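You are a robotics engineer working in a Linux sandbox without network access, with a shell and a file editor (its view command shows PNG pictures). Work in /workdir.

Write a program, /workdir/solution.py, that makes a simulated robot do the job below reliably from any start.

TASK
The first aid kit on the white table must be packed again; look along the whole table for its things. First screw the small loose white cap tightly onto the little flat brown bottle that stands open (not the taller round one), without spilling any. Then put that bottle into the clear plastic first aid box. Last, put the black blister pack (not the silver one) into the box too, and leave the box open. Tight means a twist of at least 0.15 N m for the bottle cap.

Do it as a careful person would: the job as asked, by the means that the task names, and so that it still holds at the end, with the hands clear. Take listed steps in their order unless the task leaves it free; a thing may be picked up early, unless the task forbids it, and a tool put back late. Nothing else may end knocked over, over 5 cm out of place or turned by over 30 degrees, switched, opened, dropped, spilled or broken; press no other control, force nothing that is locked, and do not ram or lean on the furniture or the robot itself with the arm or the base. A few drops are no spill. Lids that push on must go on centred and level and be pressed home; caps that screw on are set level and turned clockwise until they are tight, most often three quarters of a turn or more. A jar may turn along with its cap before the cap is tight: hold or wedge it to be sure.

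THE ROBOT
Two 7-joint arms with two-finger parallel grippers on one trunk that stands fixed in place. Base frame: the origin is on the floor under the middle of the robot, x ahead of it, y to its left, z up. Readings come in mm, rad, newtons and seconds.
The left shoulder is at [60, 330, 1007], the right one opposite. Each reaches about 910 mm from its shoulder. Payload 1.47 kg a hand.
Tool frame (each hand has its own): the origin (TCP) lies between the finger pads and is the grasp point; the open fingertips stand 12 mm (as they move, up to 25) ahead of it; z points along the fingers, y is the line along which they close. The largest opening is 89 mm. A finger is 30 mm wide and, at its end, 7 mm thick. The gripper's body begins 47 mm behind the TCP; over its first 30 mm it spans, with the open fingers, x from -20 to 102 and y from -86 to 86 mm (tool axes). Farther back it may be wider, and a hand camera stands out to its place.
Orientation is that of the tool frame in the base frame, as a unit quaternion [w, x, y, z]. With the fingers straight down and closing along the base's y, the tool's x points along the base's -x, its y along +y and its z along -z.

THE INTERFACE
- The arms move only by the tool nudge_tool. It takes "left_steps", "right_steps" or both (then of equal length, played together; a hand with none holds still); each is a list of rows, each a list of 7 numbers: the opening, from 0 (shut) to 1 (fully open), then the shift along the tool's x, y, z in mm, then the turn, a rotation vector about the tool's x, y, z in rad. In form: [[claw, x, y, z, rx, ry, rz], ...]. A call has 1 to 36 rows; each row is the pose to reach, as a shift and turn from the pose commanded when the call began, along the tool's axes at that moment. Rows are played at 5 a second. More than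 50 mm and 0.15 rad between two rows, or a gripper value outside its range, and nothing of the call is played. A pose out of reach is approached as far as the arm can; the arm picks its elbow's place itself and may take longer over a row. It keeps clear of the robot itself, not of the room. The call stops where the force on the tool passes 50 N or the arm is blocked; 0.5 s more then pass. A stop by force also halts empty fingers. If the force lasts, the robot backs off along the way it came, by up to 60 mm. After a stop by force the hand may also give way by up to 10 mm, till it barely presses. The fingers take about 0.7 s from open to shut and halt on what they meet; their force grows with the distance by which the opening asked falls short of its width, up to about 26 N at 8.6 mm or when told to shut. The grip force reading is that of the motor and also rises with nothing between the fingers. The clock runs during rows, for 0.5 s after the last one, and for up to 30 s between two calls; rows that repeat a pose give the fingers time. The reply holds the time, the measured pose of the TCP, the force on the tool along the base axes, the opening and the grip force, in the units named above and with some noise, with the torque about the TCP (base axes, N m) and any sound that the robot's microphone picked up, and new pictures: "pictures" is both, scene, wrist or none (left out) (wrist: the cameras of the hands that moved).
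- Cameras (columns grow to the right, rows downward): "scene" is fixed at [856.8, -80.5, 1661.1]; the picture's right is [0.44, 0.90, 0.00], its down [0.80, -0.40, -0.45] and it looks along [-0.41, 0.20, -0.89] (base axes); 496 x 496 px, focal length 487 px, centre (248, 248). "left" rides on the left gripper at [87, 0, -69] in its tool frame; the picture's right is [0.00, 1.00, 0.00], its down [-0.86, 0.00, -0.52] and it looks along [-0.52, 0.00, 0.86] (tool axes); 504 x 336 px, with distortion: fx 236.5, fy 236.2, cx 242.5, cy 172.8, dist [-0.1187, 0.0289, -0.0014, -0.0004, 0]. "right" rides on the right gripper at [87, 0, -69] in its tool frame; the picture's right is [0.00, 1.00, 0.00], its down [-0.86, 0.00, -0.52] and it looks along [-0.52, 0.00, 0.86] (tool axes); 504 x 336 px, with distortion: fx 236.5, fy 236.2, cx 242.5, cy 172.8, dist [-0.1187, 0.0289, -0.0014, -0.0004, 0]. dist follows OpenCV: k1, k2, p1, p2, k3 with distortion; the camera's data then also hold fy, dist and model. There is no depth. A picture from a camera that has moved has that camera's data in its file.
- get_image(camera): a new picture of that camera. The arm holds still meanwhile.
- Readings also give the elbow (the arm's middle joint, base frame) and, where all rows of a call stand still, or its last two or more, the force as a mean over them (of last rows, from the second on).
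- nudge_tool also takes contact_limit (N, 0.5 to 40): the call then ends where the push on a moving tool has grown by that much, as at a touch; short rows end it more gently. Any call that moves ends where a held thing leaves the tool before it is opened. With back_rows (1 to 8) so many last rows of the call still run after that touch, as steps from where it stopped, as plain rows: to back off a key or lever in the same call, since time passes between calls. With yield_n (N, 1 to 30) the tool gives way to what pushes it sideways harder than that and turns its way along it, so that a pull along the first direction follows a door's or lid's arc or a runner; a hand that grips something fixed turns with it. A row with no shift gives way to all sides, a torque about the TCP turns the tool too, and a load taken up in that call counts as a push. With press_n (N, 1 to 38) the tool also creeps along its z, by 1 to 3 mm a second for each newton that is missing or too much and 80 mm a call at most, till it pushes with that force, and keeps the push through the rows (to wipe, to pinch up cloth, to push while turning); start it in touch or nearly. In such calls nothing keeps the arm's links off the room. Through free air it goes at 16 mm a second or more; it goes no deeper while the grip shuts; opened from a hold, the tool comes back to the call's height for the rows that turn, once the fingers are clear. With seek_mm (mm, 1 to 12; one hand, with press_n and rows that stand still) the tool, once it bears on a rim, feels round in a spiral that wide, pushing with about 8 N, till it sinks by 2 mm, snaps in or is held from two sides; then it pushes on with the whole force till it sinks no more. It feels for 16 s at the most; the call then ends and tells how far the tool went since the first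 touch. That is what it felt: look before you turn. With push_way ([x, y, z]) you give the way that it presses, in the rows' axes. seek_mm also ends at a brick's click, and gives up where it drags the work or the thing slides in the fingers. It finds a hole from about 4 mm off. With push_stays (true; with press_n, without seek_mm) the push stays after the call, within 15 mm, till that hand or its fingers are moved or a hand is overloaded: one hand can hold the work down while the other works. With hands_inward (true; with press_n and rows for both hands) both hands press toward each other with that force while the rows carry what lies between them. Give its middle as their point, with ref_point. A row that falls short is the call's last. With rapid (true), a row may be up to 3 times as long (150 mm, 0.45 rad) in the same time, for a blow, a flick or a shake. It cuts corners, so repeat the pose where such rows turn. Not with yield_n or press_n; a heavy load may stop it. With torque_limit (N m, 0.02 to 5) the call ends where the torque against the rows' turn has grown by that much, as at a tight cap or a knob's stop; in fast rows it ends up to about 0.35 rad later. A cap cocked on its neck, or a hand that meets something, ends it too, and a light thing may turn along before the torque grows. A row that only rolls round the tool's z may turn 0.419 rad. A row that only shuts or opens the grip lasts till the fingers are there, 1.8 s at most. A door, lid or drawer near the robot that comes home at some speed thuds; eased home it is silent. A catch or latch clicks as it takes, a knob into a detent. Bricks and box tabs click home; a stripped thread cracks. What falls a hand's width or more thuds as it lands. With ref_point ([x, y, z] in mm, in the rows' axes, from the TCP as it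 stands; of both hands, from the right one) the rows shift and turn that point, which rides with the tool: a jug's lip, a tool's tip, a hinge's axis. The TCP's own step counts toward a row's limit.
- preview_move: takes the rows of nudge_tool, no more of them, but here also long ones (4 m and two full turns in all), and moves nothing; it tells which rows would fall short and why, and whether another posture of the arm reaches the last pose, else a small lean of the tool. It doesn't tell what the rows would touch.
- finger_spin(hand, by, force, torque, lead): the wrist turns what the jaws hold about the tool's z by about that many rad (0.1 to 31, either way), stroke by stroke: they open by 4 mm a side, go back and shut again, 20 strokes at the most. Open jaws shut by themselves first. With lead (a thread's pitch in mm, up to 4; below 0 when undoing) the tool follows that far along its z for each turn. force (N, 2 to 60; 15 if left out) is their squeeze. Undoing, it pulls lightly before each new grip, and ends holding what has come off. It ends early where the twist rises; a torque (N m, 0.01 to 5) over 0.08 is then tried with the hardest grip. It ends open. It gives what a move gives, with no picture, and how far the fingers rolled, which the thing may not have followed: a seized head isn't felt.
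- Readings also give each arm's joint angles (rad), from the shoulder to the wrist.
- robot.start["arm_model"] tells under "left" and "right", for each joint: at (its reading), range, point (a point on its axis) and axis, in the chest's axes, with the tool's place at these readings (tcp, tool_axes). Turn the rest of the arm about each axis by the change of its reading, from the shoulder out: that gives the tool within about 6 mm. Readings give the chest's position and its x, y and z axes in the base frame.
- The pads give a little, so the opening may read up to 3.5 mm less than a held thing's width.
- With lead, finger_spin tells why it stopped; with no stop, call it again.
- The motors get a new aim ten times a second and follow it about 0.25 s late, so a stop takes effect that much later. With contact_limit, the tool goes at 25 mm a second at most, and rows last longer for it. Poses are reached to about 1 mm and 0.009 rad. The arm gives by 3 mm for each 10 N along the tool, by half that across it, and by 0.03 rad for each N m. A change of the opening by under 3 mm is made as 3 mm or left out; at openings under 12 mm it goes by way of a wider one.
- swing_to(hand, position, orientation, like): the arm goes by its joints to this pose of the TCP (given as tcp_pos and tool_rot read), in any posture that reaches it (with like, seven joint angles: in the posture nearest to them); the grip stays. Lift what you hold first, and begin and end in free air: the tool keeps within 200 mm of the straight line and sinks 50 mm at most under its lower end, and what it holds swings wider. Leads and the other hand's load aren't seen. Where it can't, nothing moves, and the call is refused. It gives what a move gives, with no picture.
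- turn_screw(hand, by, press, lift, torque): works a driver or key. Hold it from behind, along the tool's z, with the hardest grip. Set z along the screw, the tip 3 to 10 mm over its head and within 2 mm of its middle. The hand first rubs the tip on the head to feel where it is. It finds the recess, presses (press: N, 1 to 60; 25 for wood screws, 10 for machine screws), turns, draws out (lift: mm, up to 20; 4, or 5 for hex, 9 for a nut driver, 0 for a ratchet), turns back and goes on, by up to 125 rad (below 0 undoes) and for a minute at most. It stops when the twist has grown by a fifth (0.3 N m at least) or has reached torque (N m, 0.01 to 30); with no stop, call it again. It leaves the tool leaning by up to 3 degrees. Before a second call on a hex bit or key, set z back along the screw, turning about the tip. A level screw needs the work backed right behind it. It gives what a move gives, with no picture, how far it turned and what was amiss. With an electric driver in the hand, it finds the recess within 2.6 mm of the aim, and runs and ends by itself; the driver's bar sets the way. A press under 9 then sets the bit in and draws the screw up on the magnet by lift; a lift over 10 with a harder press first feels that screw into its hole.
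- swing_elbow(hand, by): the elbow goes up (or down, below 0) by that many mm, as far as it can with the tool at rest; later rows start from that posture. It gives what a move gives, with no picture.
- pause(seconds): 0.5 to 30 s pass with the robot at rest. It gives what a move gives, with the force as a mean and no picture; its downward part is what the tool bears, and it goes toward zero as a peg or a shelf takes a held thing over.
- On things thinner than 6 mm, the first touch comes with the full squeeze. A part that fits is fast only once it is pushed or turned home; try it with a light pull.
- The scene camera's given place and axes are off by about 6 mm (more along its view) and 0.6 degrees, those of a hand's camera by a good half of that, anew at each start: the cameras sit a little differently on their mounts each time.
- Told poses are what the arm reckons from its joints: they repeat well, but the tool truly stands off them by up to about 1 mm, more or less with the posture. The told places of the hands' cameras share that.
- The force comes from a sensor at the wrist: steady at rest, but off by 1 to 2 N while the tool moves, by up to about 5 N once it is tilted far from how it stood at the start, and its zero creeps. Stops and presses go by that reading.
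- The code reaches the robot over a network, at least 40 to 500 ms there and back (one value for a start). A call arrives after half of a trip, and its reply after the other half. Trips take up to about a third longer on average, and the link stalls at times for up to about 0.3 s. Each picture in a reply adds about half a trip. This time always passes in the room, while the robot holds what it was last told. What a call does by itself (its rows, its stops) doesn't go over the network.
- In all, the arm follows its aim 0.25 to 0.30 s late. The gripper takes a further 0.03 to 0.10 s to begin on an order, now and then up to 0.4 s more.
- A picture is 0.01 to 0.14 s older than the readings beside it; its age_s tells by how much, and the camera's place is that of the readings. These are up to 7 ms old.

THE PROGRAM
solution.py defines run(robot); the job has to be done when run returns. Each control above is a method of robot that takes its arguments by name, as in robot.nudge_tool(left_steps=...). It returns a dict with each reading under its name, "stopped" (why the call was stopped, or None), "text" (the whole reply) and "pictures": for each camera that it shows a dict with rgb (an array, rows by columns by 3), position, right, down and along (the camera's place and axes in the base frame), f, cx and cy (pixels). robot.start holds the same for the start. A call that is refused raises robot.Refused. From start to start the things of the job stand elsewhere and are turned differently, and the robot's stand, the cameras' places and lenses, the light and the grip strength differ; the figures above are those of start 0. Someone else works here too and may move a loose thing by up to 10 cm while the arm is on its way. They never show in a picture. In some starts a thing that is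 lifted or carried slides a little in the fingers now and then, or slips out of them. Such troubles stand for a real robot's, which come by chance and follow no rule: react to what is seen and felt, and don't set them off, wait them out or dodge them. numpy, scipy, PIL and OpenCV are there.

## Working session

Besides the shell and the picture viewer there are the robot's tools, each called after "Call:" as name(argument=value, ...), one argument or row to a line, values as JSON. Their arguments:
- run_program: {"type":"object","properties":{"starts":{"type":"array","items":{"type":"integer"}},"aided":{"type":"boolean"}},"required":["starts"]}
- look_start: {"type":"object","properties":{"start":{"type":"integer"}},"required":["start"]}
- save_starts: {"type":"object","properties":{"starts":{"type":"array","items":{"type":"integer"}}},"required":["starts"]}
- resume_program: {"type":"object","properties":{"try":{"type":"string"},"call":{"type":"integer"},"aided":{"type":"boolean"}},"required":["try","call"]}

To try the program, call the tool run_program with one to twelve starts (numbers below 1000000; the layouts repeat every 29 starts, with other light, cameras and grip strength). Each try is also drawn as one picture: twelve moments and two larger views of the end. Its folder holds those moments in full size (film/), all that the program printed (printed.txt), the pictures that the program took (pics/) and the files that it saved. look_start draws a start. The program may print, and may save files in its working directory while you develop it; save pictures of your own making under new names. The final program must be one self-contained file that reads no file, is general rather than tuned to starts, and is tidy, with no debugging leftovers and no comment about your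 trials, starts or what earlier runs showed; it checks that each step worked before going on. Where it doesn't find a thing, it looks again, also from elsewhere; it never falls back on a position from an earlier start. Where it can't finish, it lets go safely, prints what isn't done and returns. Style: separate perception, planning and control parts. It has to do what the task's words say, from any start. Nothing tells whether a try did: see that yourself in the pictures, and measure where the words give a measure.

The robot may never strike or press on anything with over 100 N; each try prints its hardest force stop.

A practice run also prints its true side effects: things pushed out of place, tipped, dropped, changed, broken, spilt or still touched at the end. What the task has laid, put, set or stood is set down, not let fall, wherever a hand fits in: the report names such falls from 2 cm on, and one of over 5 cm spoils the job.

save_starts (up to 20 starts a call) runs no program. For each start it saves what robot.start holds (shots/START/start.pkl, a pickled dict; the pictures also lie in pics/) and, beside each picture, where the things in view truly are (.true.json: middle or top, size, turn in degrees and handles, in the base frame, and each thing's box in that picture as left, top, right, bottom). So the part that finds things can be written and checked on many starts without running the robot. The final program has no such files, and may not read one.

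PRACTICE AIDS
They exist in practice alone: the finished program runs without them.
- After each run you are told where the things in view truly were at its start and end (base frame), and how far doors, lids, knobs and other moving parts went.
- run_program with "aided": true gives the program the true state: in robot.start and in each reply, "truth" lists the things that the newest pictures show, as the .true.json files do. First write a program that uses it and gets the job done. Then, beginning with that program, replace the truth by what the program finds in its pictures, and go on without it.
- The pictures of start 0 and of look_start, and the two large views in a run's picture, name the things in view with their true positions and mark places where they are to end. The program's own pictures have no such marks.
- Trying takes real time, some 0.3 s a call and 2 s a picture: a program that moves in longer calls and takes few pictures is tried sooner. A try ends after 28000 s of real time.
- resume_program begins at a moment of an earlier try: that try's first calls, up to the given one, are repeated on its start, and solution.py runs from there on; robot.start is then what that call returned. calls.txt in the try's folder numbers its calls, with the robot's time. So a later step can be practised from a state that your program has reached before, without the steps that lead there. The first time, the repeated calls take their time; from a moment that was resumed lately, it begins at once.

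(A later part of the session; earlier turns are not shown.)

```bash
cd /workdir/dev; cat src/a_head.py; cat src/b_perception.py
```

```text
"""Pack the first aid kit: cap the flat brown bottle, then put it and the black blister pack into the box.

Parts: geometry, perception (pictures to places), planning (places to poses), control (poses to robot calls)
and the job, which strings them together and checks every step. Units: mm, rad, N; base frame.
"""
from dataclasses import dataclass, field, replace
from itertools import groupby, islice, product, takewhile
from typing import NamedTuple

import cv2
import numpy as np
from scipy import ndimage, optimize
from scipy.spatial import cKDTree
from scipy.spatial.transform import Rotation

rad = np.radians

# The workplace.
TABLE_Z = 730.0
CLEAR_Z = TABLE_Z + 125          # fingertips at this height pass over the box and the bottle
SWING_Z = TABLE_Z + 250          # joint-space swings begin and end at this height
FREE_Y = 505.0                   # a wall stands beside the table's left end; the room is free up to here

# The things of the job.
BOTTLE_HALF = (26.0, 14.0)
BOTTLE_SHOULDER = 68.0
BOTTLE_HEIGHT = 87.0
NECK_RADIUS = 8.5
CAP_RADIUS = 11.5
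CAP_HEIGHT = 14.0
CAP_SEAT_DEPTH = 8.0             # how far the cap sinks over the neck before its thread bears
THREAD_PITCH = 3.0
PACK_HALF = (32.0, 29.5)
PACK_HEIGHT = 4.0
LID_HALF = (85.0, 124.0)         # the box stands in its upturned black lid
LID_HEIGHT = 11.0
FLOOR_HALF = (69.0, 109.0)
FLOOR_HEIGHT = 5.5
MOUTH_HALF = (75.0, 114.0)
RIM_HALF = (81.0, 120.0)
RIM_HEIGHT = 77.0

FULL_OPENING = 88.8
FINGER_HALF = 15.0
UP = np.array([0.0, 0.0, 1.0])


# ======================================================================================================
# Geometry
# ======================================================================================================

def wrap(angle, period=2 * np.pi):
    return (angle + period / 2) % period - period / 2


def heading(yaw):
    return np.array([np.cos(yaw), np.sin(yaw)])


def turned(points, yaw):
    """Plane points turned about the origin."""
    c, s = np.cos(yaw), np.sin(yaw)
    return np.asarray(points, float) @ np.array([[c, s], [-s, c]])


def at_height(points, z):
    """Plane points as space points."""
    points = np.asarray(points, float)
    return np.concatenate([points, np.full(points.shape[:-1] + (1,), float(z))], axis=-1)


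def distance(a, b):
    return float(np.linalg.norm(np.subtract(a, b)))


def ring(radius, count=24):
    return radius * heading(np.arange(count) * 2 * np.pi / count).T


def outline(half, step=8.0):
    """Points round a rectangle with these half sides."""
    corners = np.array([(1, 1), (-1, 1), (-1, -1), (1, -1), (1, 1)]) * half
    return np.vstack([np.linspace(a, b, int(distance(a, b) / step) + 1, endpoint=False)
                      for a, b in zip(corners, corners[1:])])


class Place(NamedTuple):
    """Where a thing stands: its middle, the heading of its first axis and the height of its foot."""
    xy: np.ndarray
    yaw: float = 0.0
    z: float = TABLE_Z

    def points(self, local, height=0.0):
        return at_height(self.xy + turned(local, self.yaw), self.z + height)

    def local(self, xy):
        return turned(np.asarray(xy)[..., :2] - self.xy, -self.yaw)


class Pose(NamedTuple):
    """A tool pose. yaw is the heading of the camera's side; tilt leans the fingers from straight down that way."""
    position: np.ndarray
    yaw: float
    tilt: float = 0.0

    @property
    def axes(self):
        c, s, cy, sy = np.cos(self.tilt), np.sin(self.tilt), np.cos(self.yaw), np.sin(self.yaw)
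        return np.array([[cy * c, sy, cy * s], [sy * c, -cy, sy * s], [s, 0.0, -c]])

    def point(self, local):
        return self.position + np.asarray(local, float) @ self.axes.T

    def shifted(self, shift):
        return self._replace(position=self.position + shift)

    def raised(self, height):
        return self.shifted(height * UP)

    def with_point_at(self, local, point):
        """The same attitude, moved so that a point of the tool lies at a given place."""
        return self.shifted(point - self.point(local))

    def towards(self, other, step, turn):
        """Evenly spaced poses on the straight way to another pose, the last being that pose."""
        angle = np.hypot(other.yaw - self.yaw, other.tilt - self.tilt)
        count = int(max(1, np.ceil(distance(self.position, other.position) / step), np.ceil(angle / turn)))
        return [Pose(*(a + (b - a) * k / count for a, b in zip(self, other))) for k in range(1, count + 1)]


def fingertip(opening):
    """How far the fingertips stand ahead of the TCP: they swing forward on their links as they close."""
    return np.sqrt(55.0 ** 2 - (opening / 2 - 8.9) ** 2) - 30.0


def hand_blocks(opening):
    """The gripper as blocks in the tool frame, mirrored in y: lower corners and upper corners."""
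    gap, tip = opening / 2, fingertip(opening)
    knuckle_back, knuckle_out = 61.5 + 0.23 * opening, 55.5 - 0.13 * opening
    links = [[-11, gap, tip - knuckle_back - 12, 11, gap + 16 + (knuckle_out - 16) * (part + 0.15),
              tip - 40 - (knuckle_back - 40) * part] for part in np.arange(6) / 6]
    blocks = np.array(links + [
        [-16, gap, tip - 12, 16, gap + 9, tip],                     # fingertip
        [-16, gap, -45, 16, gap + 16, tip - 7],                     # finger
        [-29, 0, -100, 29, 54, -45],                                # body
        [-40, 0, -160, 40, 54, -100],
        [-48, 0, -280, 48, 52, -160],                               # wrist
        [-58, 0, -121, 0, 19, -81],                                 # block on the back
        [30, 0, -130, 90, 12, -90],                                 # camera and its bracket
        [76, 0, -100, 114, 20, -66]], float)
    return blocks[:, :3], blocks[:, 3:]


# ======================================================================================================
# Perception
# ======================================================================================================

def sample(image, pixels):
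    """An image's values at any array of pixel positions."""
    rows = np.float32(pixels).reshape(len(pixels), -1, 2)
    values = cv2.remap(image, rows, None, cv2.INTER_LINEAR, borderMode=cv2.BORDER_REPLICATE)
    return values.reshape(pixels.shape[:-1] + image.shape[2:])


class Camera(NamedTuple):
    origin: np.ndarray
    axes: np.ndarray        # columns: the picture's right, its down, and the line of sight
    lens: np.ndarray        # fx, fy, cx, cy
    distortion: np.ndarray

    @classmethod
    def of(cls, picture):
        axes = Rotation.from_matrix(np.array([picture["right"], picture["down"], picture["along"]]).T).as_matrix()
        lens = np.array([picture["f"], picture.get("fy", picture["f"]), picture["cx"], picture["cy"]])
        return cls(np.array(picture["position"], float), axes, lens, np.array(picture.get("dist", np.zeros(5)), float))

    def corrected(self, error):
        """The camera shifted along and turned about its own axes."""
        return self._replace(origin=self.origin + self.axes @ error[:3], axes=self.axes @ cv2.Rodrigues(error[3:])[0])

    def seen_from(self, position, axes):
        return self._replace(origin=(self.origin - position) @ axes, axes=axes.T @ self.axes)

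    def project(self, points):
        local = (np.asarray(points, float) - self.origin) @ self.axes
        x, y = np.moveaxis(np.clip(local[..., :2] / np.maximum(local[..., 2:], 1.0), -3, 3), -1, 0)
        k1, k2, p1, p2, k3 = self.distortion
        r2 = np.minimum(x * x + y * y, 2.5)
        gain = 1 + r2 * (k1 + r2 * (k2 + r2 * k3)) + 2 * (p1 * y + p2 * x)
        return np.stack([x * gain + p2 * r2, y * gain + p1 * r2], axis=-1) * self.lens[:2] + self.lens[2:]

    def at_level(self, pixels, z):
        """Where the rays through some pixels meet a level plane."""
        flat = ((np.reshape(pixels, (-1, 1, 2)) - self.lens[2:]) / self.lens[:2])
        rays = at_height(cv2.undistortPoints(flat, np.eye(3), self.distortion)[:, 0], 1.0) @ self.axes.T
        return (self.origin + rays * (z - self.origin[2]) / np.minimum(rays[:, 2:], -0.02))[:, :2]


def normals_of(tangents):
    """The unit normals that point out of an outline with these tangents."""
    return tangents[:, ::-1] * (1, -1) / np.maximum(np.linalg.norm(tangents, axis=1, keepdims=True), 1e-9)


def steepest_fall(image, pixels, normals, reach, or_rise=False):
    """For each point of an outline: how far out along its normal an image falls most steeply, and by how much."""
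    steps = np.arange(-reach - 1, reach + 1.01, 0.25)
    profile = np.mean([sample(image, (pixels + aside * normals_of(normals))[:, None] + steps[:, None] * normals[:, None])
                       for aside in (-2, 0, 2)], axis=0)
    falls = profile[:, :-8] - profile[:, 8:]
    falls = np.abs(falls) if or_rise else falls
    best = falls.argmax(axis=1)[:, None]
    strongest = np.take_along_axis(falls, best, 1)
    weights = np.clip(falls - 0.6 * strongest, 1e-9, None) * (np.abs(np.arange(falls.shape[1]) - best) <= 6)
    return weights @ steps[4:-4] / weights.sum(axis=1), strongest[:, 0]


# ---- the hand cameras' mounts ----

# The edges that outline a finger in its hand's camera, from the inner side of its tip (tool axes).
FINGER_EDGES = [((15, 9.2, -27), (15, 9.1, -18)), ((15, 8.3, -12), (15, 8.2, -3)), ((15, 5.8, -0.75), (15, 2.4, -0.75)),
                ((10, 0, -1.6), (-11, 0, -1.6)), ((-13.5, 0, -4), (-13.5, 0, -26))]
MOUNT_MEAN = np.array([0.0, 0.0, 0.0, -0.003, 0.0, 0.0])
MOUNT_SPREAD = np.array([1.8, 1.8, 3.6, 0.003, 0.003, 0.0035])


def mount_error(camera, darkness, opening):
    """How a hand's camera (given in the tool frame) is off its told place, from where it sees its own fingers."""
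    finger = np.vstack([np.linspace(a, b, 8) for a, b in FINGER_EDGES]) + (0, opening / 2, fingertip(opening))
    ways = np.repeat([np.subtract(b, a) / distance(a, b) for a, b in FINGER_EDGES], 8, axis=0)
    points, ways = np.vstack([finger, finger * (1, -1, 1)]), np.vstack([-ways, ways * (1, -1, 1)])
    error = np.zeros(6)
    for reach in (12, 6, 3, 2):
        pixels = camera.corrected(error).project(points)
        normals = normals_of(camera.corrected(error).project(points + ways) - pixels)
        targets = pixels + normals * steepest_fall(darkness, pixels, normals, reach)[0][:, None]

        def misfit(guess):
            return np.r_[np.sum((camera.corrected(guess).project(points) - targets) * normals, axis=1) / 0.4,
                         (guess - MOUNT_MEAN) / MOUNT_SPREAD]

        error = optimize.least_squares(misfit, error, loss="soft_l1", x_scale=MOUNT_SPREAD).x
    return error, float(np.median(np.abs(misfit(error)[:-6]))) * 0.4


# ---- pictures ----

class View:
    """A hand camera's picture, freed of its colour cast and scaled so that the white table is about 1."""

    def __init__(self, rgb, camera, own_hand):
        rgb = rgb.astype(np.float32) + 0.5
        grey = rgb.mean(axis=2)
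        light = grey > np.percentile(grey, 45)
        self.camera, self.clear = camera, ~own_hand
        self.colour = rgb / np.median(rgb[light] / grey[light, None], axis=0) / np.percentile(grey, 70)
        self.shade = np.log(cv2.GaussianBlur(self.colour.mean(axis=2), (0, 0), 0.6) + 0.06)
        red, green, blue = np.moveaxis(cv2.GaussianBlur(self.colour, (0, 0), 0.9), 2, 0)
        redness = (red - green) / ((red + green + blue) / 3 + 0.05)
        self.brown = np.clip((redness - 0.12) / 0.2, 0, 1) * np.clip((0.37 - green) / 0.1, 0, 1) * self.clear

    def shows(self, pixels):
        """Which pixel positions lie in the picture and clear of the hand."""
        columns, rows = np.moveaxis(np.round(pixels).astype(int), -1, 0)
        height, width = self.clear.shape
        within = (columns > 0) & (columns < width - 1) & (rows > 0) & (rows < height - 1)
        return within & self.clear[rows * within, columns * within]

    def outside(self, clouds, margin):
        """The pixels that show neither the hand nor any of some things, given as point clouds."""
        return np.all([self.clear] + [~silhouette(self.camera, cloud, self.clear.shape, margin) for cloud in clouds], axis=0)

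    def laid_flat(self, image, points):
        """An image's values at a grid of space points; nan where the view does not show them."""
        pixels = self.camera.project(points)
        values = sample(image, pixels)
        values[~self.shows(pixels)] = np.nan
        return values


def silhouette(camera, points, size, margin=0):
    """The pixels that the hull of some space points takes up, and a margin round them."""
    mask = np.zeros(size, np.uint8)
    cv2.fillConvexPoly(mask, cv2.convexHull(np.round(camera.project(points)).astype(np.int32)), 1)
    return cv2.dilate(mask, np.ones((2 * margin + 1,) * 2)) > 0


def hand_mask(camera, opening, size):
    """The pixels that the fingers and the gripper's body take up; the camera is given in the tool frame."""
    blocks = np.maximum(hand_blocks(opening), (-np.inf, 0, -60)).transpose(1, 2, 0)[:9]
    return np.any([silhouette(camera, np.array(list(product(*block))) * (1, side, 1), size)
                   for block in blocks for side in (-1, 1)], axis=0)


def grid(low, high, step):
    return np.stack(np.meshgrid(*(np.arange(a, b + step / 2, step) for a, b in zip(low, high)), indexing="ij"), axis=-1)


def peaks(scores, least, most=20):
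    """(score, index) for the highest peaks of a map."""
    smooth = ndimage.gaussian_filter(scores, 0.7)
    tops = zip(*np.nonzero((smooth == ndimage.maximum_filter(smooth, 9)) & (scores > least)))
    return sorted(((float(scores[top]), top) for top in tops), reverse=True)[:most]


# ---- things that are known by their outline ----

class Outline(NamedTuple):
    """The edge of a thing's level top, which is lighter (contrast over 0) or darker than what lies round it."""
    points: np.ndarray
    normals: np.ndarray
    levels: tuple           # the heights at which its edge shows on the camera's side and on the far side
    contrast: float
    margin: float           # the search compares spots this far inside and outside of the edge
    yaws: tuple = (0.0,)
    either_way: bool = False    # shadows may turn the contrast round

    @classmethod
    def disc(cls, radius, *rest):
        return cls(ring(radius), ring(1.0), *rest)

    @classmethod
    def rectangle(cls, half, corner, *rest):
        normals = np.repeat(np.round(ring(1.0, 4)), 8, axis=0)
        points = normals * half + normals[:, ::-1] * np.subtract(half, corner) * np.tile(np.linspace(-1, 1, 8), 4)[:, None]
        return cls(points, normals, *rest)

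    def search(self, views, low, high, z):
        """(score, place) for the places in an area that look most like the thing, the best first."""
        step = self.margin / 2
        border = int((np.linalg.norm(self.points, axis=1).max() + self.margin) / step) + 2
        spots = grid(low - border * step, high + border * step, step)
        shades = [view.laid_flat(view.shade, at_height(spots, z + np.mean(self.levels))) for view in views]
< truncated lines 333-401 >
...x * scale, width * y * scale, height), axis=-1)
        self.middles, first, second = self._cells(self.mesh)
        self.normals = np.cross(first, second)
        self.normals /= np.linalg.norm(self.normals, axis=-1, keepdims=True)
        self.bare = (np.abs(self.middles[..., 0]) > self.LABEL[0]) | (self.middles[..., 2] > self.LABEL[1])
        self.neck, self.mouth = self.middles[..., 2] > 73.5, np.linalg.norm(self.middles[..., :2], axis=-1) < 6

    @staticmethod
    def _cells(mesh):
        """The middle and the two diagonals of each cell of a mesh."""
        a, b, c, d = mesh[:-1, :-1], mesh[:-1, 1:], mesh[1:, 1:], mesh[1:, :-1]
        return (a + b + c + d) / 4, c - a, d - b

    def _compare(self, view, place, capped):
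        """In pixels: the brown that a bottle at a place explains, and the brown that it should show and does not."""
        if not view.shows(view.camera.project(place.points(ring(30, 4), 60))).any():
            return 0.0, 0.0
        pixels, first, second = self._cells(view.camera.project(place.points(self.mesh[..., :2]) + self.mesh[..., 2:] * UP))
        areas = np.maximum(first[..., 1] * second[..., 0] - first[..., 0] * second[..., 1], 0) / 2 * view.shows(pixels)
        rays = np.r_[place.local(view.camera.origin), view.camera.origin[2] - place.z] - self.middles
        radius, top = (CAP_RADIUS, BOTTLE_HEIGHT + 2) if capped else (8.2, BOTTLE_HEIGHT)
        rises = np.maximum(np.linspace(75, top, 4)[:, None, None] - self.middles[..., 2], 0) / np.maximum(rays[..., 2], 1)
        apart = np.linalg.norm(self.middles[..., :2] + rises[..., None] * rays[..., :2], axis=-1).min(axis=0)
        areas = areas * np.where(self.neck, not capped, self.bare * np.clip((apart - radius) / 2 + 0.5, 0, 1))
        # Glass that is seen at a glance mirrors its surroundings, and need not look brown.
        facing = np.sum(rays * self.normals, axis=-1) / np.linalg.norm(rays, axis=-1)
        sure = np.clip((facing - np.where(self.middles[..., 2] < 62, 0.4, 0.1)) / 0.25, 0.05, 1) * ~self.mouth
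        brown = sample(view.brown, pixels)
        return np.sum(areas * brown ** 2), np.sum(areas * sure * (1 - brown) ** 2)

    def _gain(self, views, place, capped):
        return sum(np.subtract(*self._compare(view, place, capped)) for view in views)

    def likeness(self, views, place, capped):
        """From 0 to 1: how well the bottle's glass and the brown near it cover each other."""
        shared, whole = 0.0, 30.0
        for view in views:
            explained, missing = self._compare(view, place, capped)
            halo = np.vstack([place.points(ring(38), height) for height in (0, BOTTLE_HEIGHT + 12)])
            shared += explained
            whole += missing + max(explained, np.sum(view.brown[silhouette(view.camera, halo, view.clear.shape)] ** 2))
        return shared / whole

    def search(self, views, z):
        """Spots where a bottle may stand: under the patches of brown, or of brown on both sides of a cap."""
        for view, reach in product(views, (3, 21)):
            joined = cv2.dilate(cv2.erode(np.uint8(view.brown > 0.5), np.ones((2, 2))), np.ones((reach, reach)))
            _, _, stats, middles = cv2.connectedComponentsWithStats(joined)
            for middle in middles[1:][stats[1:, cv2.CC_STAT_AREA] > (reach + 7) ** 2]:
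                yield from (view.camera.at_level(middle, z + height)[0] for height in (68, 45))

    def guess(self, views, xy, z, capped):
        """The best of a few places round a spot."""
        return max((Place(xy + shift, yaw, z) for shift in [np.zeros(2), *ring(9, 5)] for yaw in rad(np.arange(0, 180, 36))),
                   key=lambda place: self._gain(views, place, capped))

    def fit(self, views, place, capped):
        """The nearby place that explains most of the brown."""
        guess = np.r_[place.xy, 30 * place.yaw]
        for span in (8.0, 3.0):
            guess = optimize.minimize(lambda guess: -self._gain(views, Place(guess[:2], guess[2] / 30, place.z), capped),
                                      guess, method="Nelder-Mead", options={"initial_simplex": guess + span * np.eye(4, 3),
                                                                            "xatol": span / 16, "fatol": np.inf}).x
        return Place(guess[:2], guess[2] / 30, place.z)


GLASS = Glass()


def greys(view, points):
    """The brightness at those of some space points that a view shows."""
    pixels = view.camera.project(points)
    return sample(view.colour, pixels).mean(axis=-1)[view.shows(pixels)]


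def tint(colour):
    return np.ptp(colour, axis=-1) / (colour.mean(axis=-1) + 0.15)


def patch(radius):
    return np.vstack([ring(radius * part, 12) for part in (0.33, 0.66, 1.0)])


def slopes(shade):
    """An image's gradient, with strong edges counting little more than faint ones."""
    gradient = np.dstack(np.gradient(cv2.GaussianBlur(shade, (0, 0), 0.8)))
    return np.nan_to_num(gradient / (np.linalg.norm(gradient, axis=2, keepdims=True) + 0.05)).astype(np.float32)


def drawn_cap(foot, step):
    """How a white cap on bare table looks, laid flat at the height of its top: the top lit, the side in shade."""
    spots = grid((-17 * step,) * 2, (17 * step,) * 2, step)
    top, *lower = (np.linalg.norm(spots - part * foot, axis=2) - CAP_RADIUS for part in np.linspace(0, 1, 5))
    around = -0.15 * np.exp(-np.maximum(lower[-1], 0) / 6)
    side = np.clip(0.5 - np.min(lower, axis=0) / step, 0, 1)
    return (around * (1 - side) - 0.4 * side) * np.clip(0.5 + top / step, 0, 1)


def search_cap(views, low, high, step=1.5, tile=40):
    """(score, place) for the spots of an area that look most like the cap in the two views that show it best."""
    spots = grid(low - 17 * step, high + 17 * step, step)
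    maps = np.zeros((len(views), spots.shape[0] - 34, spots.shape[1] - 34), np.float32)
    for view, likeness in zip(views, maps):
        shade = view.laid_flat(view.shade, at_height(spots, TABLE_Z + CAP_HEIGHT))
        seen, shown = slopes(shade), ndimage.minimum_filter(shade == shade, 17)[17:-17, 17:-17]
        for row, column in product(*(range(0, size, tile) for size in likeness.shape)):
            part = np.s_[row:row + tile, column:column + tile]
            if shown[part].any():
                towards = view.camera.origin - at_height(spots[17:, 17:][part].mean(axis=(0, 1)), TABLE_Z)
                expected = slopes(drawn_cap(towards[:2] * CAP_HEIGHT / towards[2], step))
                window = seen[row:row + tile + 34, column:column + tile + 34]
                likeness[part] = cv2.matchTemplate(window, expected, cv2.TM_CCORR_NORMED) * shown[part]
    if len(views) > 1:
        maps = np.sort(ndimage.maximum_filter(maps, (1, 3, 3)), axis=0)[-2:]
    return [(score, Place(spots[17:, 17:][peak])) for score, peak in peaks(maps.mean(axis=0), 0.3)]


# ---- the things of the job ----

class Area(NamedTuple):
    """Where a thing is looked for: a rectangle, either on the box's floor or outside the box."""
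    low: np.ndarray
    high: np.ndarray
    box: Place = None
    inside: bool = False

    @classmethod
    def round(cls, xy, radius, box=None, inside=False):
        return cls(xy - radius, xy + radius, box, inside)

    @property
    def z(self):
        return TABLE_Z + FLOOR_HEIGHT * self.inside

    def holds(self, xy):
        in_box = self.box is not None and np.all(np.abs(self.box.local(xy)) < MOUTH_HALF)
        return np.all(self.low <= xy) and np.all(xy <= self.high) and in_box == self.inside


def best_of(rated, least):
    score, place = max(rated, key=lambda pair: pair[0], default=(0, None))
    return place if score > least else None


def find_box(views, area, near=None):
    place = best_of(LID.search(views, area.low, area.high, TABLE_Z), 0.66)
    return place and best_of([LID.fit(views, place)], 0.4)


def is_black(view, pack):
    """Whether each quarter of the pack's place that a view shows is black, and darker than what lies round it."""
    quarters = [greys(view, pack.points(patch(10) + middle, 2)) for middle in product((-15, 15), repeat=2)]
    quarters, around = [np.median(grey) for grey in quarters if len(grey) > 12], greys(view, pack.points(ring(48, 48)))
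    return len(quarters) > 1 and len(around) > 12 and max(quarters) < min(0.22, 0.62 * np.percentile(around, 60))


def find_pack(views, area, near=None):
    """The pack is the one black square of its size; the silver pack is light."""
    guesses = [place for _, place in PACK.search(views, area.low, area.high, area.z) if area.holds(place.xy)]
    fits = [PACK.fit(views, guess._replace(yaw=guess.yaw + turn))
            for guess in guesses[:4] + [near] * (near is not None) for turn in (0, np.pi / 2)]
    return best_of([(support, place) for support, place in fits
                    if area.holds(place.xy) and any(is_black(view, place) for view in views)], 0.45)


def find_cap(views, area, near=None):
    if near and distance(views[0].camera.origin, near.points((0, 0))) < 185:
        # From close by the cap lies in the hand's shadow, and only its rim shows that it is still there.
        support, seen = CAP.fit(views, near)
        return near if support > 0.55 and distance(seen.xy, near.xy) < 3 else None
    place = best_of([(score, place) for score, place in search_cap(views, area.low, area.high) if area.holds(place.xy)], 0.6)
    return place and CAP.fit(views, place)[1]


def find_bottle(views, area, near=None):
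    spots, rated = [], []
    for spot in GLASS.search(views, area.z):
        if area.holds(spot) and all(distance(spot, other) > 14 for other in spots):
            spots.append(spot)
    for capped in (False, True):
        guesses = sorted((GLASS.guess(views, xy, area.z, capped) for xy in spots),
                         key=lambda place: -GLASS.likeness(views, place, capped))[:2]
        guesses += [guess._replace(yaw=guess.yaw + turn) for guess in guesses[:1] for turn in rad([-30, 30])]
        places = [GLASS.fit(views, guess, capped) for guess in guesses + [near] * (near is not None)]
        rated += [(GLASS.likeness(views, place, capped), place) for place in places if area.holds(place.xy)]
    return best_of(rated, 0.55)


FINDERS = {"box": find_box, "pack": find_pack, "cap": find_cap, "bottle": find_bottle}


def find_neck(view, bottle):
    """The middle of the open bottle's mouth, which shows as a black disc in the brown."""
    guess = best_of(MOUTH.search([view], bottle.xy - 10, bottle.xy + 10, bottle.z), 0.4)
    place = guess and best_of([MOUTH.fit([view], guess)], 0.5)
    return place and place.xy


def wears_cap(views, bottle):
    """Whether the bottle's top is white rather than black."""
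    top = np.concatenate([greys(view, bottle.points(patch(5), BOTTLE_HEIGHT + 1)) for view in views])
    return len(top) > 0 and np.median(top) > 0.3


# ---- what else is there ----

def taken_spots(spots, verdicts):
    """The spots of a grid that some view shows as taken (1) and none as free (0), without specks; nan is for unseen."""
    taken = np.fmin.reduce(verdicts + [np.full(spots.shape[:2], np.nan)]) > 0.5
    taken = ndimage.binary_opening(ndimage.binary_closing(taken, iterations=2), np.ones((3, 3)))
    thinned = (np.indices(taken.shape) % 3 == 0).all(axis=0) | ~ndimage.binary_erosion(taken)
    return spots[taken & thinned][:, :2]


def box_contents(views, box, known):
    """The spots of the box's floor that are taken by other things than the known ones, given as point clouds."""
    spots, verdicts = box.points(grid(np.negative(FLOOR_HALF), FLOOR_HALF, 2.0), FLOOR_HEIGHT + 14), []
    for view in views:
        inner = box.points(outline(np.subtract(FLOOR_HALF, 5)), FLOOR_HEIGHT)
        floor = silhouette(view.camera, inner, view.clear.shape) & view.outside(known, 4)
        if floor.sum() > 1000:
            shade = view.shade - np.median(view.shade[floor])
            red, green, blue = np.moveaxis(np.log(cv2.GaussianBlur(view.colour, (0, 0), 2.0) + 0.03), 2, 0)
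            warmth = red - (green + blue) / 2
            other = (shade > 0.55) | (shade < -0.45) | ((np.abs(warmth - np.median(warmth[floor])) > 0.07) & (shade < 0.2))
            verdicts.append(view.laid_flat(np.float32(np.where(floor, other, np.nan)), spots))
    return taken_spots(spots, verdicts)


def table_clutter(views, area, edge, known):
    """The spots of the table where coloured or black things lie, other than the known ones, given as point clouds."""
    spots, verdicts = at_height(grid(area.low, area.high, 4.0), TABLE_Z + 12), []
    for view in views:
        colour = cv2.GaussianBlur(view.colour, (0, 0), 1.2)
        other = (tint(colour) > 0.2) | (colour.mean(axis=2) < 0.22)
        verdicts.append(view.laid_flat(np.float32(np.where(view.outside(known, 4), other, np.nan)), spots))
    spots = taken_spots(spots, verdicts)
    return spots[edge.local(spots)[:, 0] > 12]


def table_edge(views, things, step=2.0):
    """The table's front edge, facing inward: the straight line before some spots of the table that two views agree on."""
    low, high = np.min(things, axis=0), np.max(things, axis=0)
    spots, rated = grid((-330, -300), (-4, 300), step), []
    for yaw in rad(np.arange(-8, 8.1, 0.5)):
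        frame, lines = Place(np.array([low[0], (low[1] + high[1]) / 2]), yaw), []
        for view in views:
            shade = view.laid_flat(view.shade, frame.points(spots))
            strength = np.clip(np.abs(ndimage.convolve1d(np.gradient(shade, axis=0), np.ones(7) / 7, axis=1)) / 0.025, 0, 1)
            line = np.nansum(strength, axis=1) / np.maximum(np.sum(strength == strength, axis=1), 200 / step)
            lines.append(ndimage.maximum_filter1d(line - ndimage.median_filter(line, 15), 3))
        agreed = ndimage.uniform_filter1d(np.sort(lines, axis=0)[-2], 3)
        rated.append((agreed.max(), Place(frame.points((spots[agreed.argmax(), 0, 0], 0))[:2], yaw)))
    return best_of(rated, 0.3)


class Eyes:
    """Takes pictures with the hands' cameras, and learns from the first ones how each camera sits on its mount."""

    def __init__(self, link):
        self.link = link
        self.errors = {"left": MOUNT_MEAN, "right": MOUNT_MEAN}
        self.open_handed = {"left": [], "right": []}

    def view(self, hand):
        picture = self.link.call("get_image", camera=hand.side)["pictures"][hand.side]
        camera, rgb, earlier = Camera.of(picture), picture["rgb"], self.open_handed[hand.side]
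        mounted = camera.seen_from(hand.pose.position, hand.axes)
        if hand.width > FULL_OPENING - 0.5 and len(earlier) < 3:
            earlier.append(rgb.mean(axis=2, dtype=np.float32))
            error, misfit = mount_error(mounted, -np.max(earlier, axis=0), hand.width)
            if misfit < 0.35:
                self.errors[hand.side] = error
        error = self.errors[hand.side]
        return View(rgb, camera.corrected(error), hand_mask(mounted.corrected(error), hand.width, rgb.shape[:2]))
```

```bash
cd /workdir/dev; sed -n 160,262p src/b_perception.py
```

```text
    margin: float           # the search compares spots this far inside and outside of the edge
    yaws: tuple = (0.0,)
    either_way: bool = False    # shadows may turn the contrast round

    @classmethod
    def disc(cls, radius, *rest):
        return cls(ring(radius), ring(1.0), *rest)

    @classmethod
    def rectangle(cls, half, corner, *rest):
        normals = np.repeat(np.round(ring(1.0, 4)), 8, axis=0)
        points = normals * half + normals[:, ::-1] * np.subtract(half, corner) * np.tile(np.linspace(-1, 1, 8), 4)[:, None]
        return cls(points, normals, *rest)

    def search(self, views, low, high, z):
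        """(score, place) for the places in an area that look most like the thing, the best first."""
        step = self.margin / 2
        border = int((np.linalg.norm(self.points, axis=1).max() + self.margin) / step) + 2
        spots = grid(low - border * step, high + border * step, step)
        shades = [view.laid_flat(view.shade, at_height(spots, z + np.mean(self.levels))) for view in views]
        spots = spots[border:-border, border:-border]
        rows, columns = spots.shape[:2]
        scores = []
        for yaw in self.yaws:
            total, count = np.zeros((2, rows, columns), np.float32)
            inner, outer = (np.round(turned(self.points + side * self.margin * self.normals, yaw) / step).astype(int) + border
                            for side in (-1, 1))
            for shade, ((a, b), (c, d)) in product(shades, zip(inner, outer)):
                steps = (shade[a:a + rows, b:b + columns] - shade[c:c + rows, d:d + columns]) / self.contrast
                total += np.fmin(np.fmax(steps, -1), 1) * (steps == steps)
                count += steps == steps
            scores.append(total / np.maximum(count, 0.7 * len(self.points) * min(len(views), 2)))
        turns = np.argmax(scores, axis=0)
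        return [(score, Place(spots[peak], self.yaws[turns[peak]], z)) for score, peak in peaks(np.max(scores, axis=0), 0.3)]

    def _edges(self, view, place, reach):
        """The outline's points that a view shows: their heights, and the pixels, normals and strengths of their edges."""
        facing = np.sum((place.local(view.camera.origin) - self.points) * self.normals, axis=1) > 0
        heights = np.where(facing, *self.levels)
        pixels, beside = (view.camera.project(place.points(points) + heights[:, None] * UP)
                          for points in (self.points, self.points + turned(self.normals, -np.pi / 2)))
        normals = normals_of(beside - pixels)
        reach = 1.5 + reach * np.median(np.linalg.norm(beside - pixels, axis=1))
        shifts, falls = steepest_fall(view.shade / self.contrast, pixels, normals, reach, self.either_way)
        shown = view.shows(pixels + 2 * normals) & view.shows(pixels - 2 * normals)
        return heights, pixels + shifts[:, None] * normals, normals, np.clip(2 * falls, 0, 1) * shown, shown

    def fit(self, views, place):
        """The share of the outline that the views bear out at the nearby place that suits them best, and that place."""
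        for reach in (self.margin, self.margin / 3, 0):
            edges = [(view, *self._edges(view, place, reach)) for view in views]

            def moved(change):
                return place._replace(xy=place.xy + change[:2], yaw=place.yaw + change[2] / 50 * (len(self.yaws) > 1))

            def misses(change):
                points = moved(change).points(self.points)
                return np.concatenate([np.sum((view.camera.project(points + heights[:, None] * UP) - pixels) * normals, axis=1)
                                       for view, heights, pixels, normals, _, _ in edges])

            weights, shown = (np.concatenate([edge[k] for edge in edges]) for k in (4, 5))
            change = optimize.least_squares(lambda change: np.r_[weights * misses(change), change / 30], np.zeros(3),
                                            loss="cauchy" if reach == 0 else "soft_l1", f_scale=0.6).x
            support = np.sum(weights * (np.abs(misses(change)) < 1.2)) / max(shown.sum(), 0.7 * len(self.points))
            place = moved(change)
        return support, place


LID = Outline.rectangle((84.3, 123.7), 32, (5.0, LID_HEIGHT), -0.4, 10.0, rad(np.arange(-90, 90, 6)))
PACK = Outline.rectangle((31.0, 28.5), 6, (1.0, -3.5), -0.7, 5.0, rad(np.arange(0, 180, 9)))
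CAP = Outline.disc(CAP_RADIUS, (CAP_HEIGHT - 1,) * 2, 0.12, 3.0, (0.0,), True)
MOUTH = Outline.disc(6.2, (BOTTLE_HEIGHT,) * 2, -0.25, 1.6)


# ---- the bottle, which is known by its brown glass ----

class Glass:
    """The bottle's surface as a mesh, to compare with the brown in a view."""
    # Cross sections from the foot to the middle of the mouth: cells up to it, height, half sides and squareness.
    SECTIONS = np.array([(0, 1, 24.2, 12.5, 5), (12, 60, 25.5, 13.3, 5), (15, 63.5, 24.5, 12.5, 5), (20, 70, 20.5, 8.5, 3.8),
                         (25, 73.5, 7.7, 7.7, 2), (29, 87, 7.7, 7.7, 2), (30, 87, 6.2, 6.2, 2), (32, 87, 0.5, 0.5, 2)])
    LABEL = (21.5, 60.0)    # half width and top

    def __init__(self):
        cells, *columns = self.SECTIONS.T
        height, length, width, squareness = (np.interp(np.arange(cells[-1] + 1), cells, values)[:, None] for values in columns)
        x, y = heading(np.linspace(0, 2 * np.pi, 49))
        scale = (np.abs(x) ** squareness + np.abs(y) ** squareness) ** (-1 / squareness)
        self.mesh = np.stack(np.broadcast_arrays(length * x * scale, width * y * scale, height), axis=-1)
        self.middles, first, second = self._cells(self.mesh)
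        self.normals = np.cross(first, second)
        self.normals /= np.linalg.norm(self.normals, axis=-1, keepdims=True)
        self.bare = (np.abs(self.middles[..., 0]) > self.LABEL[0]) | (self.middles[..., 2] > self.LABEL[1])
        self.neck, self.mouth = self.middles[..., 2] > 73.5, np.linalg.norm(self.middles[..., :2], axis=-1) < 6

    @staticmethod
    def _cells(mesh):
        """The middle and the two diagonals of each cell of a mesh."""
        a, b, c, d = mesh[:-1, :-1], mesh[:-1, 1:], mesh[1:, 1:], mesh[1:, :-1]
        return (a + b + c + d) / 4, c - a, d - b

    def _compare(self, view, place, capped):
        """In pixels: the brown that a bottle at a place explains, and the brown that it should show and does not."""
```

```bash
cd /workdir/dev; sed -n 1,290p src/c_planning.py
```

```text
# ======================================================================================================
# Planning
# ======================================================================================================

def hand_corners(opening):
    low, high = hand_blocks(opening)
    return np.array([(x, side * b[1], z) for a, b in zip(low, high)
                     for x, side, z in product((a[0], b[0]), (-1, 1), (a[2], b[2]))])


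def hand_gaps(pose, opening, cloud, most=30.0):
    """Each obstacle point's distance from the gripper, capped at `most`."""
    local = (cloud - pose.position) @ pose.axes
    local[:, 1] = np.abs(local[:, 1])
    gaps = np.full(len(cloud), float(most))
    for low, high in zip(*hand_blocks(opening)):
        outside = np.maximum(np.maximum(low - local, local - high), 0)
        gaps = np.minimum(gaps, np.sqrt(np.einsum("ij,ij->i", outside, outside)))
    return gaps


def clearance(pose, opening, cloud, most=30.0):
    near = np.linalg.norm(cloud - pose.point((20, 0, -100)), axis=1) < 190 + most
    return float(hand_gaps(pose, opening, cloud[near], most).min(initial=most))


def column(place, local, top, bottom=0.0):
    return np.vstack([place.points(local, h) for h in np.linspace(bottom, top, int((top - bottom) / 14) + 2)])


def solid(kind, place):
    """A thing's surface as obstacle points."""
    if kind == "bottle":
        return np.vstack([column(place, outline(BOTTLE_HALF), BOTTLE_SHOULDER),
                          column(place, ring(CAP_RADIUS, 10), BOTTLE_HEIGHT + 4, BOTTLE_SHOULDER)])
    if kind == "cap":
        return column(place, ring(CAP_RADIUS, 10), CAP_HEIGHT)
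    if kind == "pack":
        return place.points(outline(PACK_HALF), PACK_HEIGHT)
    walls = [place.points(outline(half), height) for half, height in
             zip(np.linspace(FLOOR_HALF, MOUTH_HALF, 5), np.linspace(FLOOR_HEIGHT, RIM_HEIGHT, 5))]
    return np.vstack(walls + [column(place, outline(RIM_HALF), RIM_HEIGHT, RIM_HEIGHT - 8),
                              place.points(outline(LID_HALF), LID_HEIGHT)])


@dataclass
class World:
    """What is known of the table."""
    places: dict = field(default_factory=dict)
    seen_at: list = field(default_factory=list)                                # spots known to be table
    clutter: np.ndarray = field(default_factory=lambda: np.zeros((0, 2)))      # spots where other things lie
    contents: np.ndarray = field(default_factory=lambda: np.zeros((0, 2)))     # taken spots of the box's floor
    edge: Place = None                                                         # the table's front edge, facing inward

    def note(self, kind, place):
        self.places[kind] = place
        self.seen_at += list(place.points(outline(LID_HALF, 300))[:, :2]) if kind == "box" else [place.xy]

    def obstacles(self, *ignored):
        clouds = [solid(kind, place) for kind, place in self.places.items() if kind not in ignored]
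        return np.vstack(clouds + [column(Place(np.zeros(2)), self.contents, FLOOR_HEIGHT + 40, FLOOR_HEIGHT + 12)])

    def clutter_cloud(self):
        return column(Place(np.zeros(2)), self.clutter, 42.0, 14.0)

    def footprints(self, *ignored):
        """A search tree over everything that takes up room on the table."""
        return cKDTree(np.vstack([self.obstacles(*ignored)[:, :2], self.clutter]))

    def beyond(self, xy):
        """How far a spot lies outside the part of the table that is known to be there, from the things on it."""
        return float(np.max(np.r_[0, np.min(self.seen_at, axis=0) - xy, xy - np.max(self.seen_at, axis=0)]))

    def in_box(self, xy):
        return bool(np.all(np.abs(self.places["box"].local(xy)) < MOUTH_HALF))

    def side_limit(self):
        """How far left the arm may go: the wall is some way beyond anything that lies on the table."""
        return max(FREE_Y, max(xy[1] for xy in self.seen_at) + 80) if self.seen_at else FREE_Y


class Arm:
    """An arm's kinematics, and the postures that the robot's own controller will pass through."""
    LINK_RADII = np.array([0, 0, 75, 100, 70, 70, 55])

    def __init__(self, start, side):
        model, chest, frame = start["arm_model"][side], start["chest position"], np.array(start["chest axes"])
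        self.side, self.sign = side, (1 if side == "left" else -1)
        self.zero, self.limits = np.array(model["at"]), np.array(model["range"])
        self.pivots = np.array(model["point"]) @ frame + chest
        self.spins = np.array(model["axis"]) @ frame
        self.spins /= np.linalg.norm(self.spins, axis=1, keepdims=True)
        self.tcp, self.tool = np.array(model["tcp"]) @ frame + chest, (np.array(model["tool_axes"]) @ frame).T
        self.base = self.pivots[0, :2]

    def azimuth(self, xy):
        return float(np.arctan2(*(xy[:2] - self.base)[::-1]))

    def forward(self, joints):
        """The TCP, the tool's axes, and each joint's pivot and axis."""
        rotation, shift, pivots, spins = np.eye(3), np.zeros(3), [], []
        for pivot, spin, angle in zip(self.pivots, self.spins, joints - self.zero):
            pivots.append(rotation @ pivot + shift)
            spins.append(rotation @ spin)
            rotation = rotation @ cv2.Rodrigues(spin * angle)[0]
            shift = pivots[-1] - rotation @ pivot
        return rotation @ self.tcp + shift, rotation @ self.tool, np.array(pivots), np.array(spins)

    def solve(self, joints, pose, free=(0, 1, 2, 3, 4, 5, 6), rounds=6):
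        """The least joint motion that brings the tool to a pose; None if it does not get there."""
        joints, free = np.array(joints, float), list(free)
        for _ in range(rounds):
            tcp, axes, pivots, spins = self.forward(joints)
            error = np.r_[pose.position - tcp, 300 * cv2.Rodrigues(pose.axes @ axes.T)[0].ravel()]
            if np.linalg.norm(error) < 1.0:
                return joints
            jacobian = np.r_[np.cross(spins, tcp - pivots).T, 300 * spins.T][:, free]
            change = jacobian.T @ np.linalg.solve(jacobian @ jacobian.T + 30 * np.eye(6), error)
            joints[free] += change * min(1.0, 0.3 / np.abs(change).max())
        return None

    def posture(self, pose):
        """The plain elbow-up posture for a pose."""
        azimuth = self.azimuth(pose.position)
        seed = [-self.sign * azimuth, 0.3, 0, 1.8, 0, 1.0, self.sign * (pose.yaw - azimuth)]
        return self.solve(seed, pose, free=(0, 1, 3, 4, 5, 6), rounds=40)

    def at_ease(self, joints, side_limit):
        """Away from the joints' stops, from a straight elbow or wrist (where the elbow swings out) and the wall."""
        if joints is None or np.any(joints < self.limits[:, 0] + 0.12) or np.any(joints > self.limits[:, 1] - 0.12):
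            return False
        reach_left = (self.forward(joints)[2][:, 1] + self.LINK_RADII).max()
        return joints[3] > 0.66 and joints[5] > 0.27 and reach_left < side_limit

    def follow(self, joints, route, side_limit):
        """The posture after going through a route's poses in straight lines; None if it is awkward anywhere."""
        for start, end in zip(route, route[1:]):
            for pose in start.towards(end, 40, 0.2):
                joints = self.solve(joints, pose)
                if not self.at_ease(joints, side_limit):
                    return None
        return joints

    def entry(self, pose):
        """The pose high up and well within reach from which the hand comes down to a pose."""
        out = pose.position[:2] - self.base
        xy = self.base + out * np.clip(np.linalg.norm(out), 440, 580) / np.linalg.norm(out)
        return pose._replace(position=np.array([xy[0], min(xy[1], FREE_Y - 200), SWING_Z]))

    def can_do(self, route, side_limit, opening=FULL_OPENING):
        """Whether the arm can swing to a route's entry and then follow the route."""
        route = [self.entry(route[0])] + route
        corners = hand_corners(opening)
        if any(pose.point(corners)[:, 1].max() > side_limit for pose in route):
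            return False
        joints = self.posture(route[0])
        return self.at_ease(joints, side_limit) and self.follow(joints, route, side_limit) is not None


class Grip(NamedTuple):
    """A way of taking a thing from above."""
    kind: str
    opening: float          # on the way down
    width: float            # on the thing
    closing: tuple          # openings to ask for, one after another, until the grip is firm
    tip_height: float       # of the fingers' lowest corner over the thing's foot
    top: float              # of the thing
    tilts: tuple            # degrees, the best first
    turns: tuple            # of the hand against the thing, in degrees
    ahead: float = 0.0      # of the thing's middle from the fingers' middle

    def pose(self, place, yaw, tilt):
        """Leaning pads take the thing near their lower corner."""
        back = 8.0 * np.sign(tilt)
        height = self.tip_height + (FINGER_HALF - back) * np.sin(tilt)
        return Pose(np.zeros(3), yaw, tilt).with_point_at(
            (-back, 0, fingertip(self.width)), at_height(place.xy - self.ahead * heading(yaw), place.z + height))


ANY_TURN = tuple(range(0, 360, 15))
# A thing may slide in the fingers, so each is taken deep between the pads wherever there is room for that.
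FACE_GRIP = Grip("bottle", 54, 2 * BOTTLE_HALF[1], (24, 19), 34, BOTTLE_HEIGHT + 4, (0, 12, 22, 30), (0, 180))
SIDE_GRIP = FACE_GRIP._replace(opening=76, width=2 * BOTTLE_HALF[0], closing=(47, 42), turns=(90, 270))
BODY_GRIPS = (FACE_GRIP, FACE_GRIP._replace(tip_height=44), SIDE_GRIP, SIDE_GRIP._replace(tip_height=44))
CAP_GRIP = Grip("cap", 48, 2 * CAP_RADIUS, (0,), 2, CAP_HEIGHT, (0, 12, 22), ANY_TURN)
# The pack is too flat for that as it lies. It is slid part way over the table's edge, where the fingers reach below it.
DRAG_GRIP = Grip("pack", 24, 24, (), PACK_HEIGHT, PACK_HEIGHT, (0, 12, 22), ANY_TURN)
PACK_INSET = 7.5            # of the overhanging pack's middle from the edge
PACK_GRIP = Grip("pack", FULL_OPENING, sum(PACK_HALF), (60, 55, 50), -17, PACK_HEIGHT, (0,), (0,),
                 ahead=PACK_INSET + FINGER_HALF + 2.5)

PERIOD = {"bottle": np.pi, "pack": np.pi / 2, "box": np.pi, "cap": 1e-6}     # turns after which a thing looks alike
LOW_LIFT = 5.0
SLIDE_ROOM = 24.0           # left under a carried thing where it passes over something


def over(pose, opening, height=CLEAR_Z):
    """The pose straight above, with the hand's lowest point at a given height."""
    return pose.raised(height - pose.point(hand_corners(opening))[:, 2].min())


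def along(poses, step=15.0):
    return [pose for start, end in zip(poses, poses[1:]) for pose in start.towards(end, step, step / 80)]


class Plan(NamedTuple):
    """How a hand takes a thing and where it goes with it."""
    side: str
    grip: Grip
    place: Place            # of the thing
    grasp: Pose
    lift: float = 0.0
    onward: tuple = ()      # poses after the lift; at the last one the thing stands at its goal
    goal: Place = None

    def approach(self):
        """The poses from which the hand looks on its way in: well clear, and just short of the thing."""
        return [over(self.grasp, self.grip.opening),
                over(self.grasp, self.grip.opening, self.place.z + self.grip.top + 9)]

    def route(self):
        route = [self.approach()[0], self.grasp, self.grasp.raised(self.lift), *self.onward]
        return route + [over(route[-1], self.grip.opening)] if self.goal else route

    def refuge(self):
        """A pose in which the thing can be set down again on bare table."""
        return self.grasp

    def adjusted(self, place):
        """The same plan for a slightly different place of the thing; None if that differs too much."""
        turn = wrap(place.yaw - self.place.yaw, PERIOD[self.grip.kind])
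        if distance(place.xy, self.place.xy) > 12 or abs(turn) > rad(12):
            return None
        xy = place.xy + turned(self.grasp.position[:2] - self.place.xy, turn)
        grasp = Pose(np.r_[xy, self.grasp.position[2]], self.grasp.yaw + turn, self.grasp.tilt)
        return self._replace(place=self.place._replace(xy=place.xy, yaw=self.place.yaw + turn), grasp=grasp)


class HoldPlan(Plan):
    """The left hand's hold on the bottle: from the side and leaning, to leave the neck free for the right hand."""

    @classmethod
    def at(cls, place):
        position = at_height(place.xy + 25 * heading(place.yaw), place.z + 51)
        return cls("left", FACE_GRIP._replace(closing=(0,)), place, Pose(position, place.yaw, rad(-45)))

    def approach(self):
        return [self.grasp.shifted(-back * self.grasp.axes[:, 2]) for back in (110, 50)]

    def adjusted(self, place):
        """From the side, the bottle's distance is hard to judge; a small change of it counts half."""
        farther = self.place.local(place.xy)[0]
        return super().adjusted(place._replace(xy=place.xy - heading(self.place.yaw) * farther / 2 * (abs(farther) < 10)))


class EdgePlan(Plan):
    """The grasp on the pack's overhanging end; the fingers keep their distance from the table's edge."""

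    def refuge(self):
        return self.onward[0].raised(-LOW_LIFT)

    def adjusted(self, place):
        inward, aside = Place(self.place.xy, self.grasp.yaw).local(place.xy)
        if not overhangs(inward + PACK_INSET, place.yaw - self.grasp.yaw) or abs(aside) > 12:
            return None
        shift = turned((0, aside), self.grasp.yaw)
        return self._replace(place=self.place._replace(xy=self.place.xy + shift), grasp=self.grasp.shifted(np.r_[shift, 0]))


def overhangs(inset, turn):
    """Whether the pack lies far enough over the table's edge, and square enough, to be taken."""
    return inset < PACK_INSET + 4.5 and abs(wrap(turn, PERIOD["pack"])) < rad(8)


class Berth(NamedTuple):
    """A place for the pack in the box, with the hand's pose there and the room round both."""
    goal: Place
    release: Pose
    room: float = 0.0

    def gaps(self, cloud):
        """Each obstacle point's distance from the opened hand or from the pack's way down."""
        beside = np.maximum(np.abs(self.goal.local(cloud)) - max(PACK_HALF), 0)
        return np.minimum(hand_gaps(self.release, PACK_GRIP.width + 10, cloud), np.linalg.norm(beside, axis=1))


HOLD_YAW = rad(120)
STROKE = (HOLD_YAW - rad(140), HOLD_YAW - rad(220))      # the right hand's yaws that keep it clear of the left
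```

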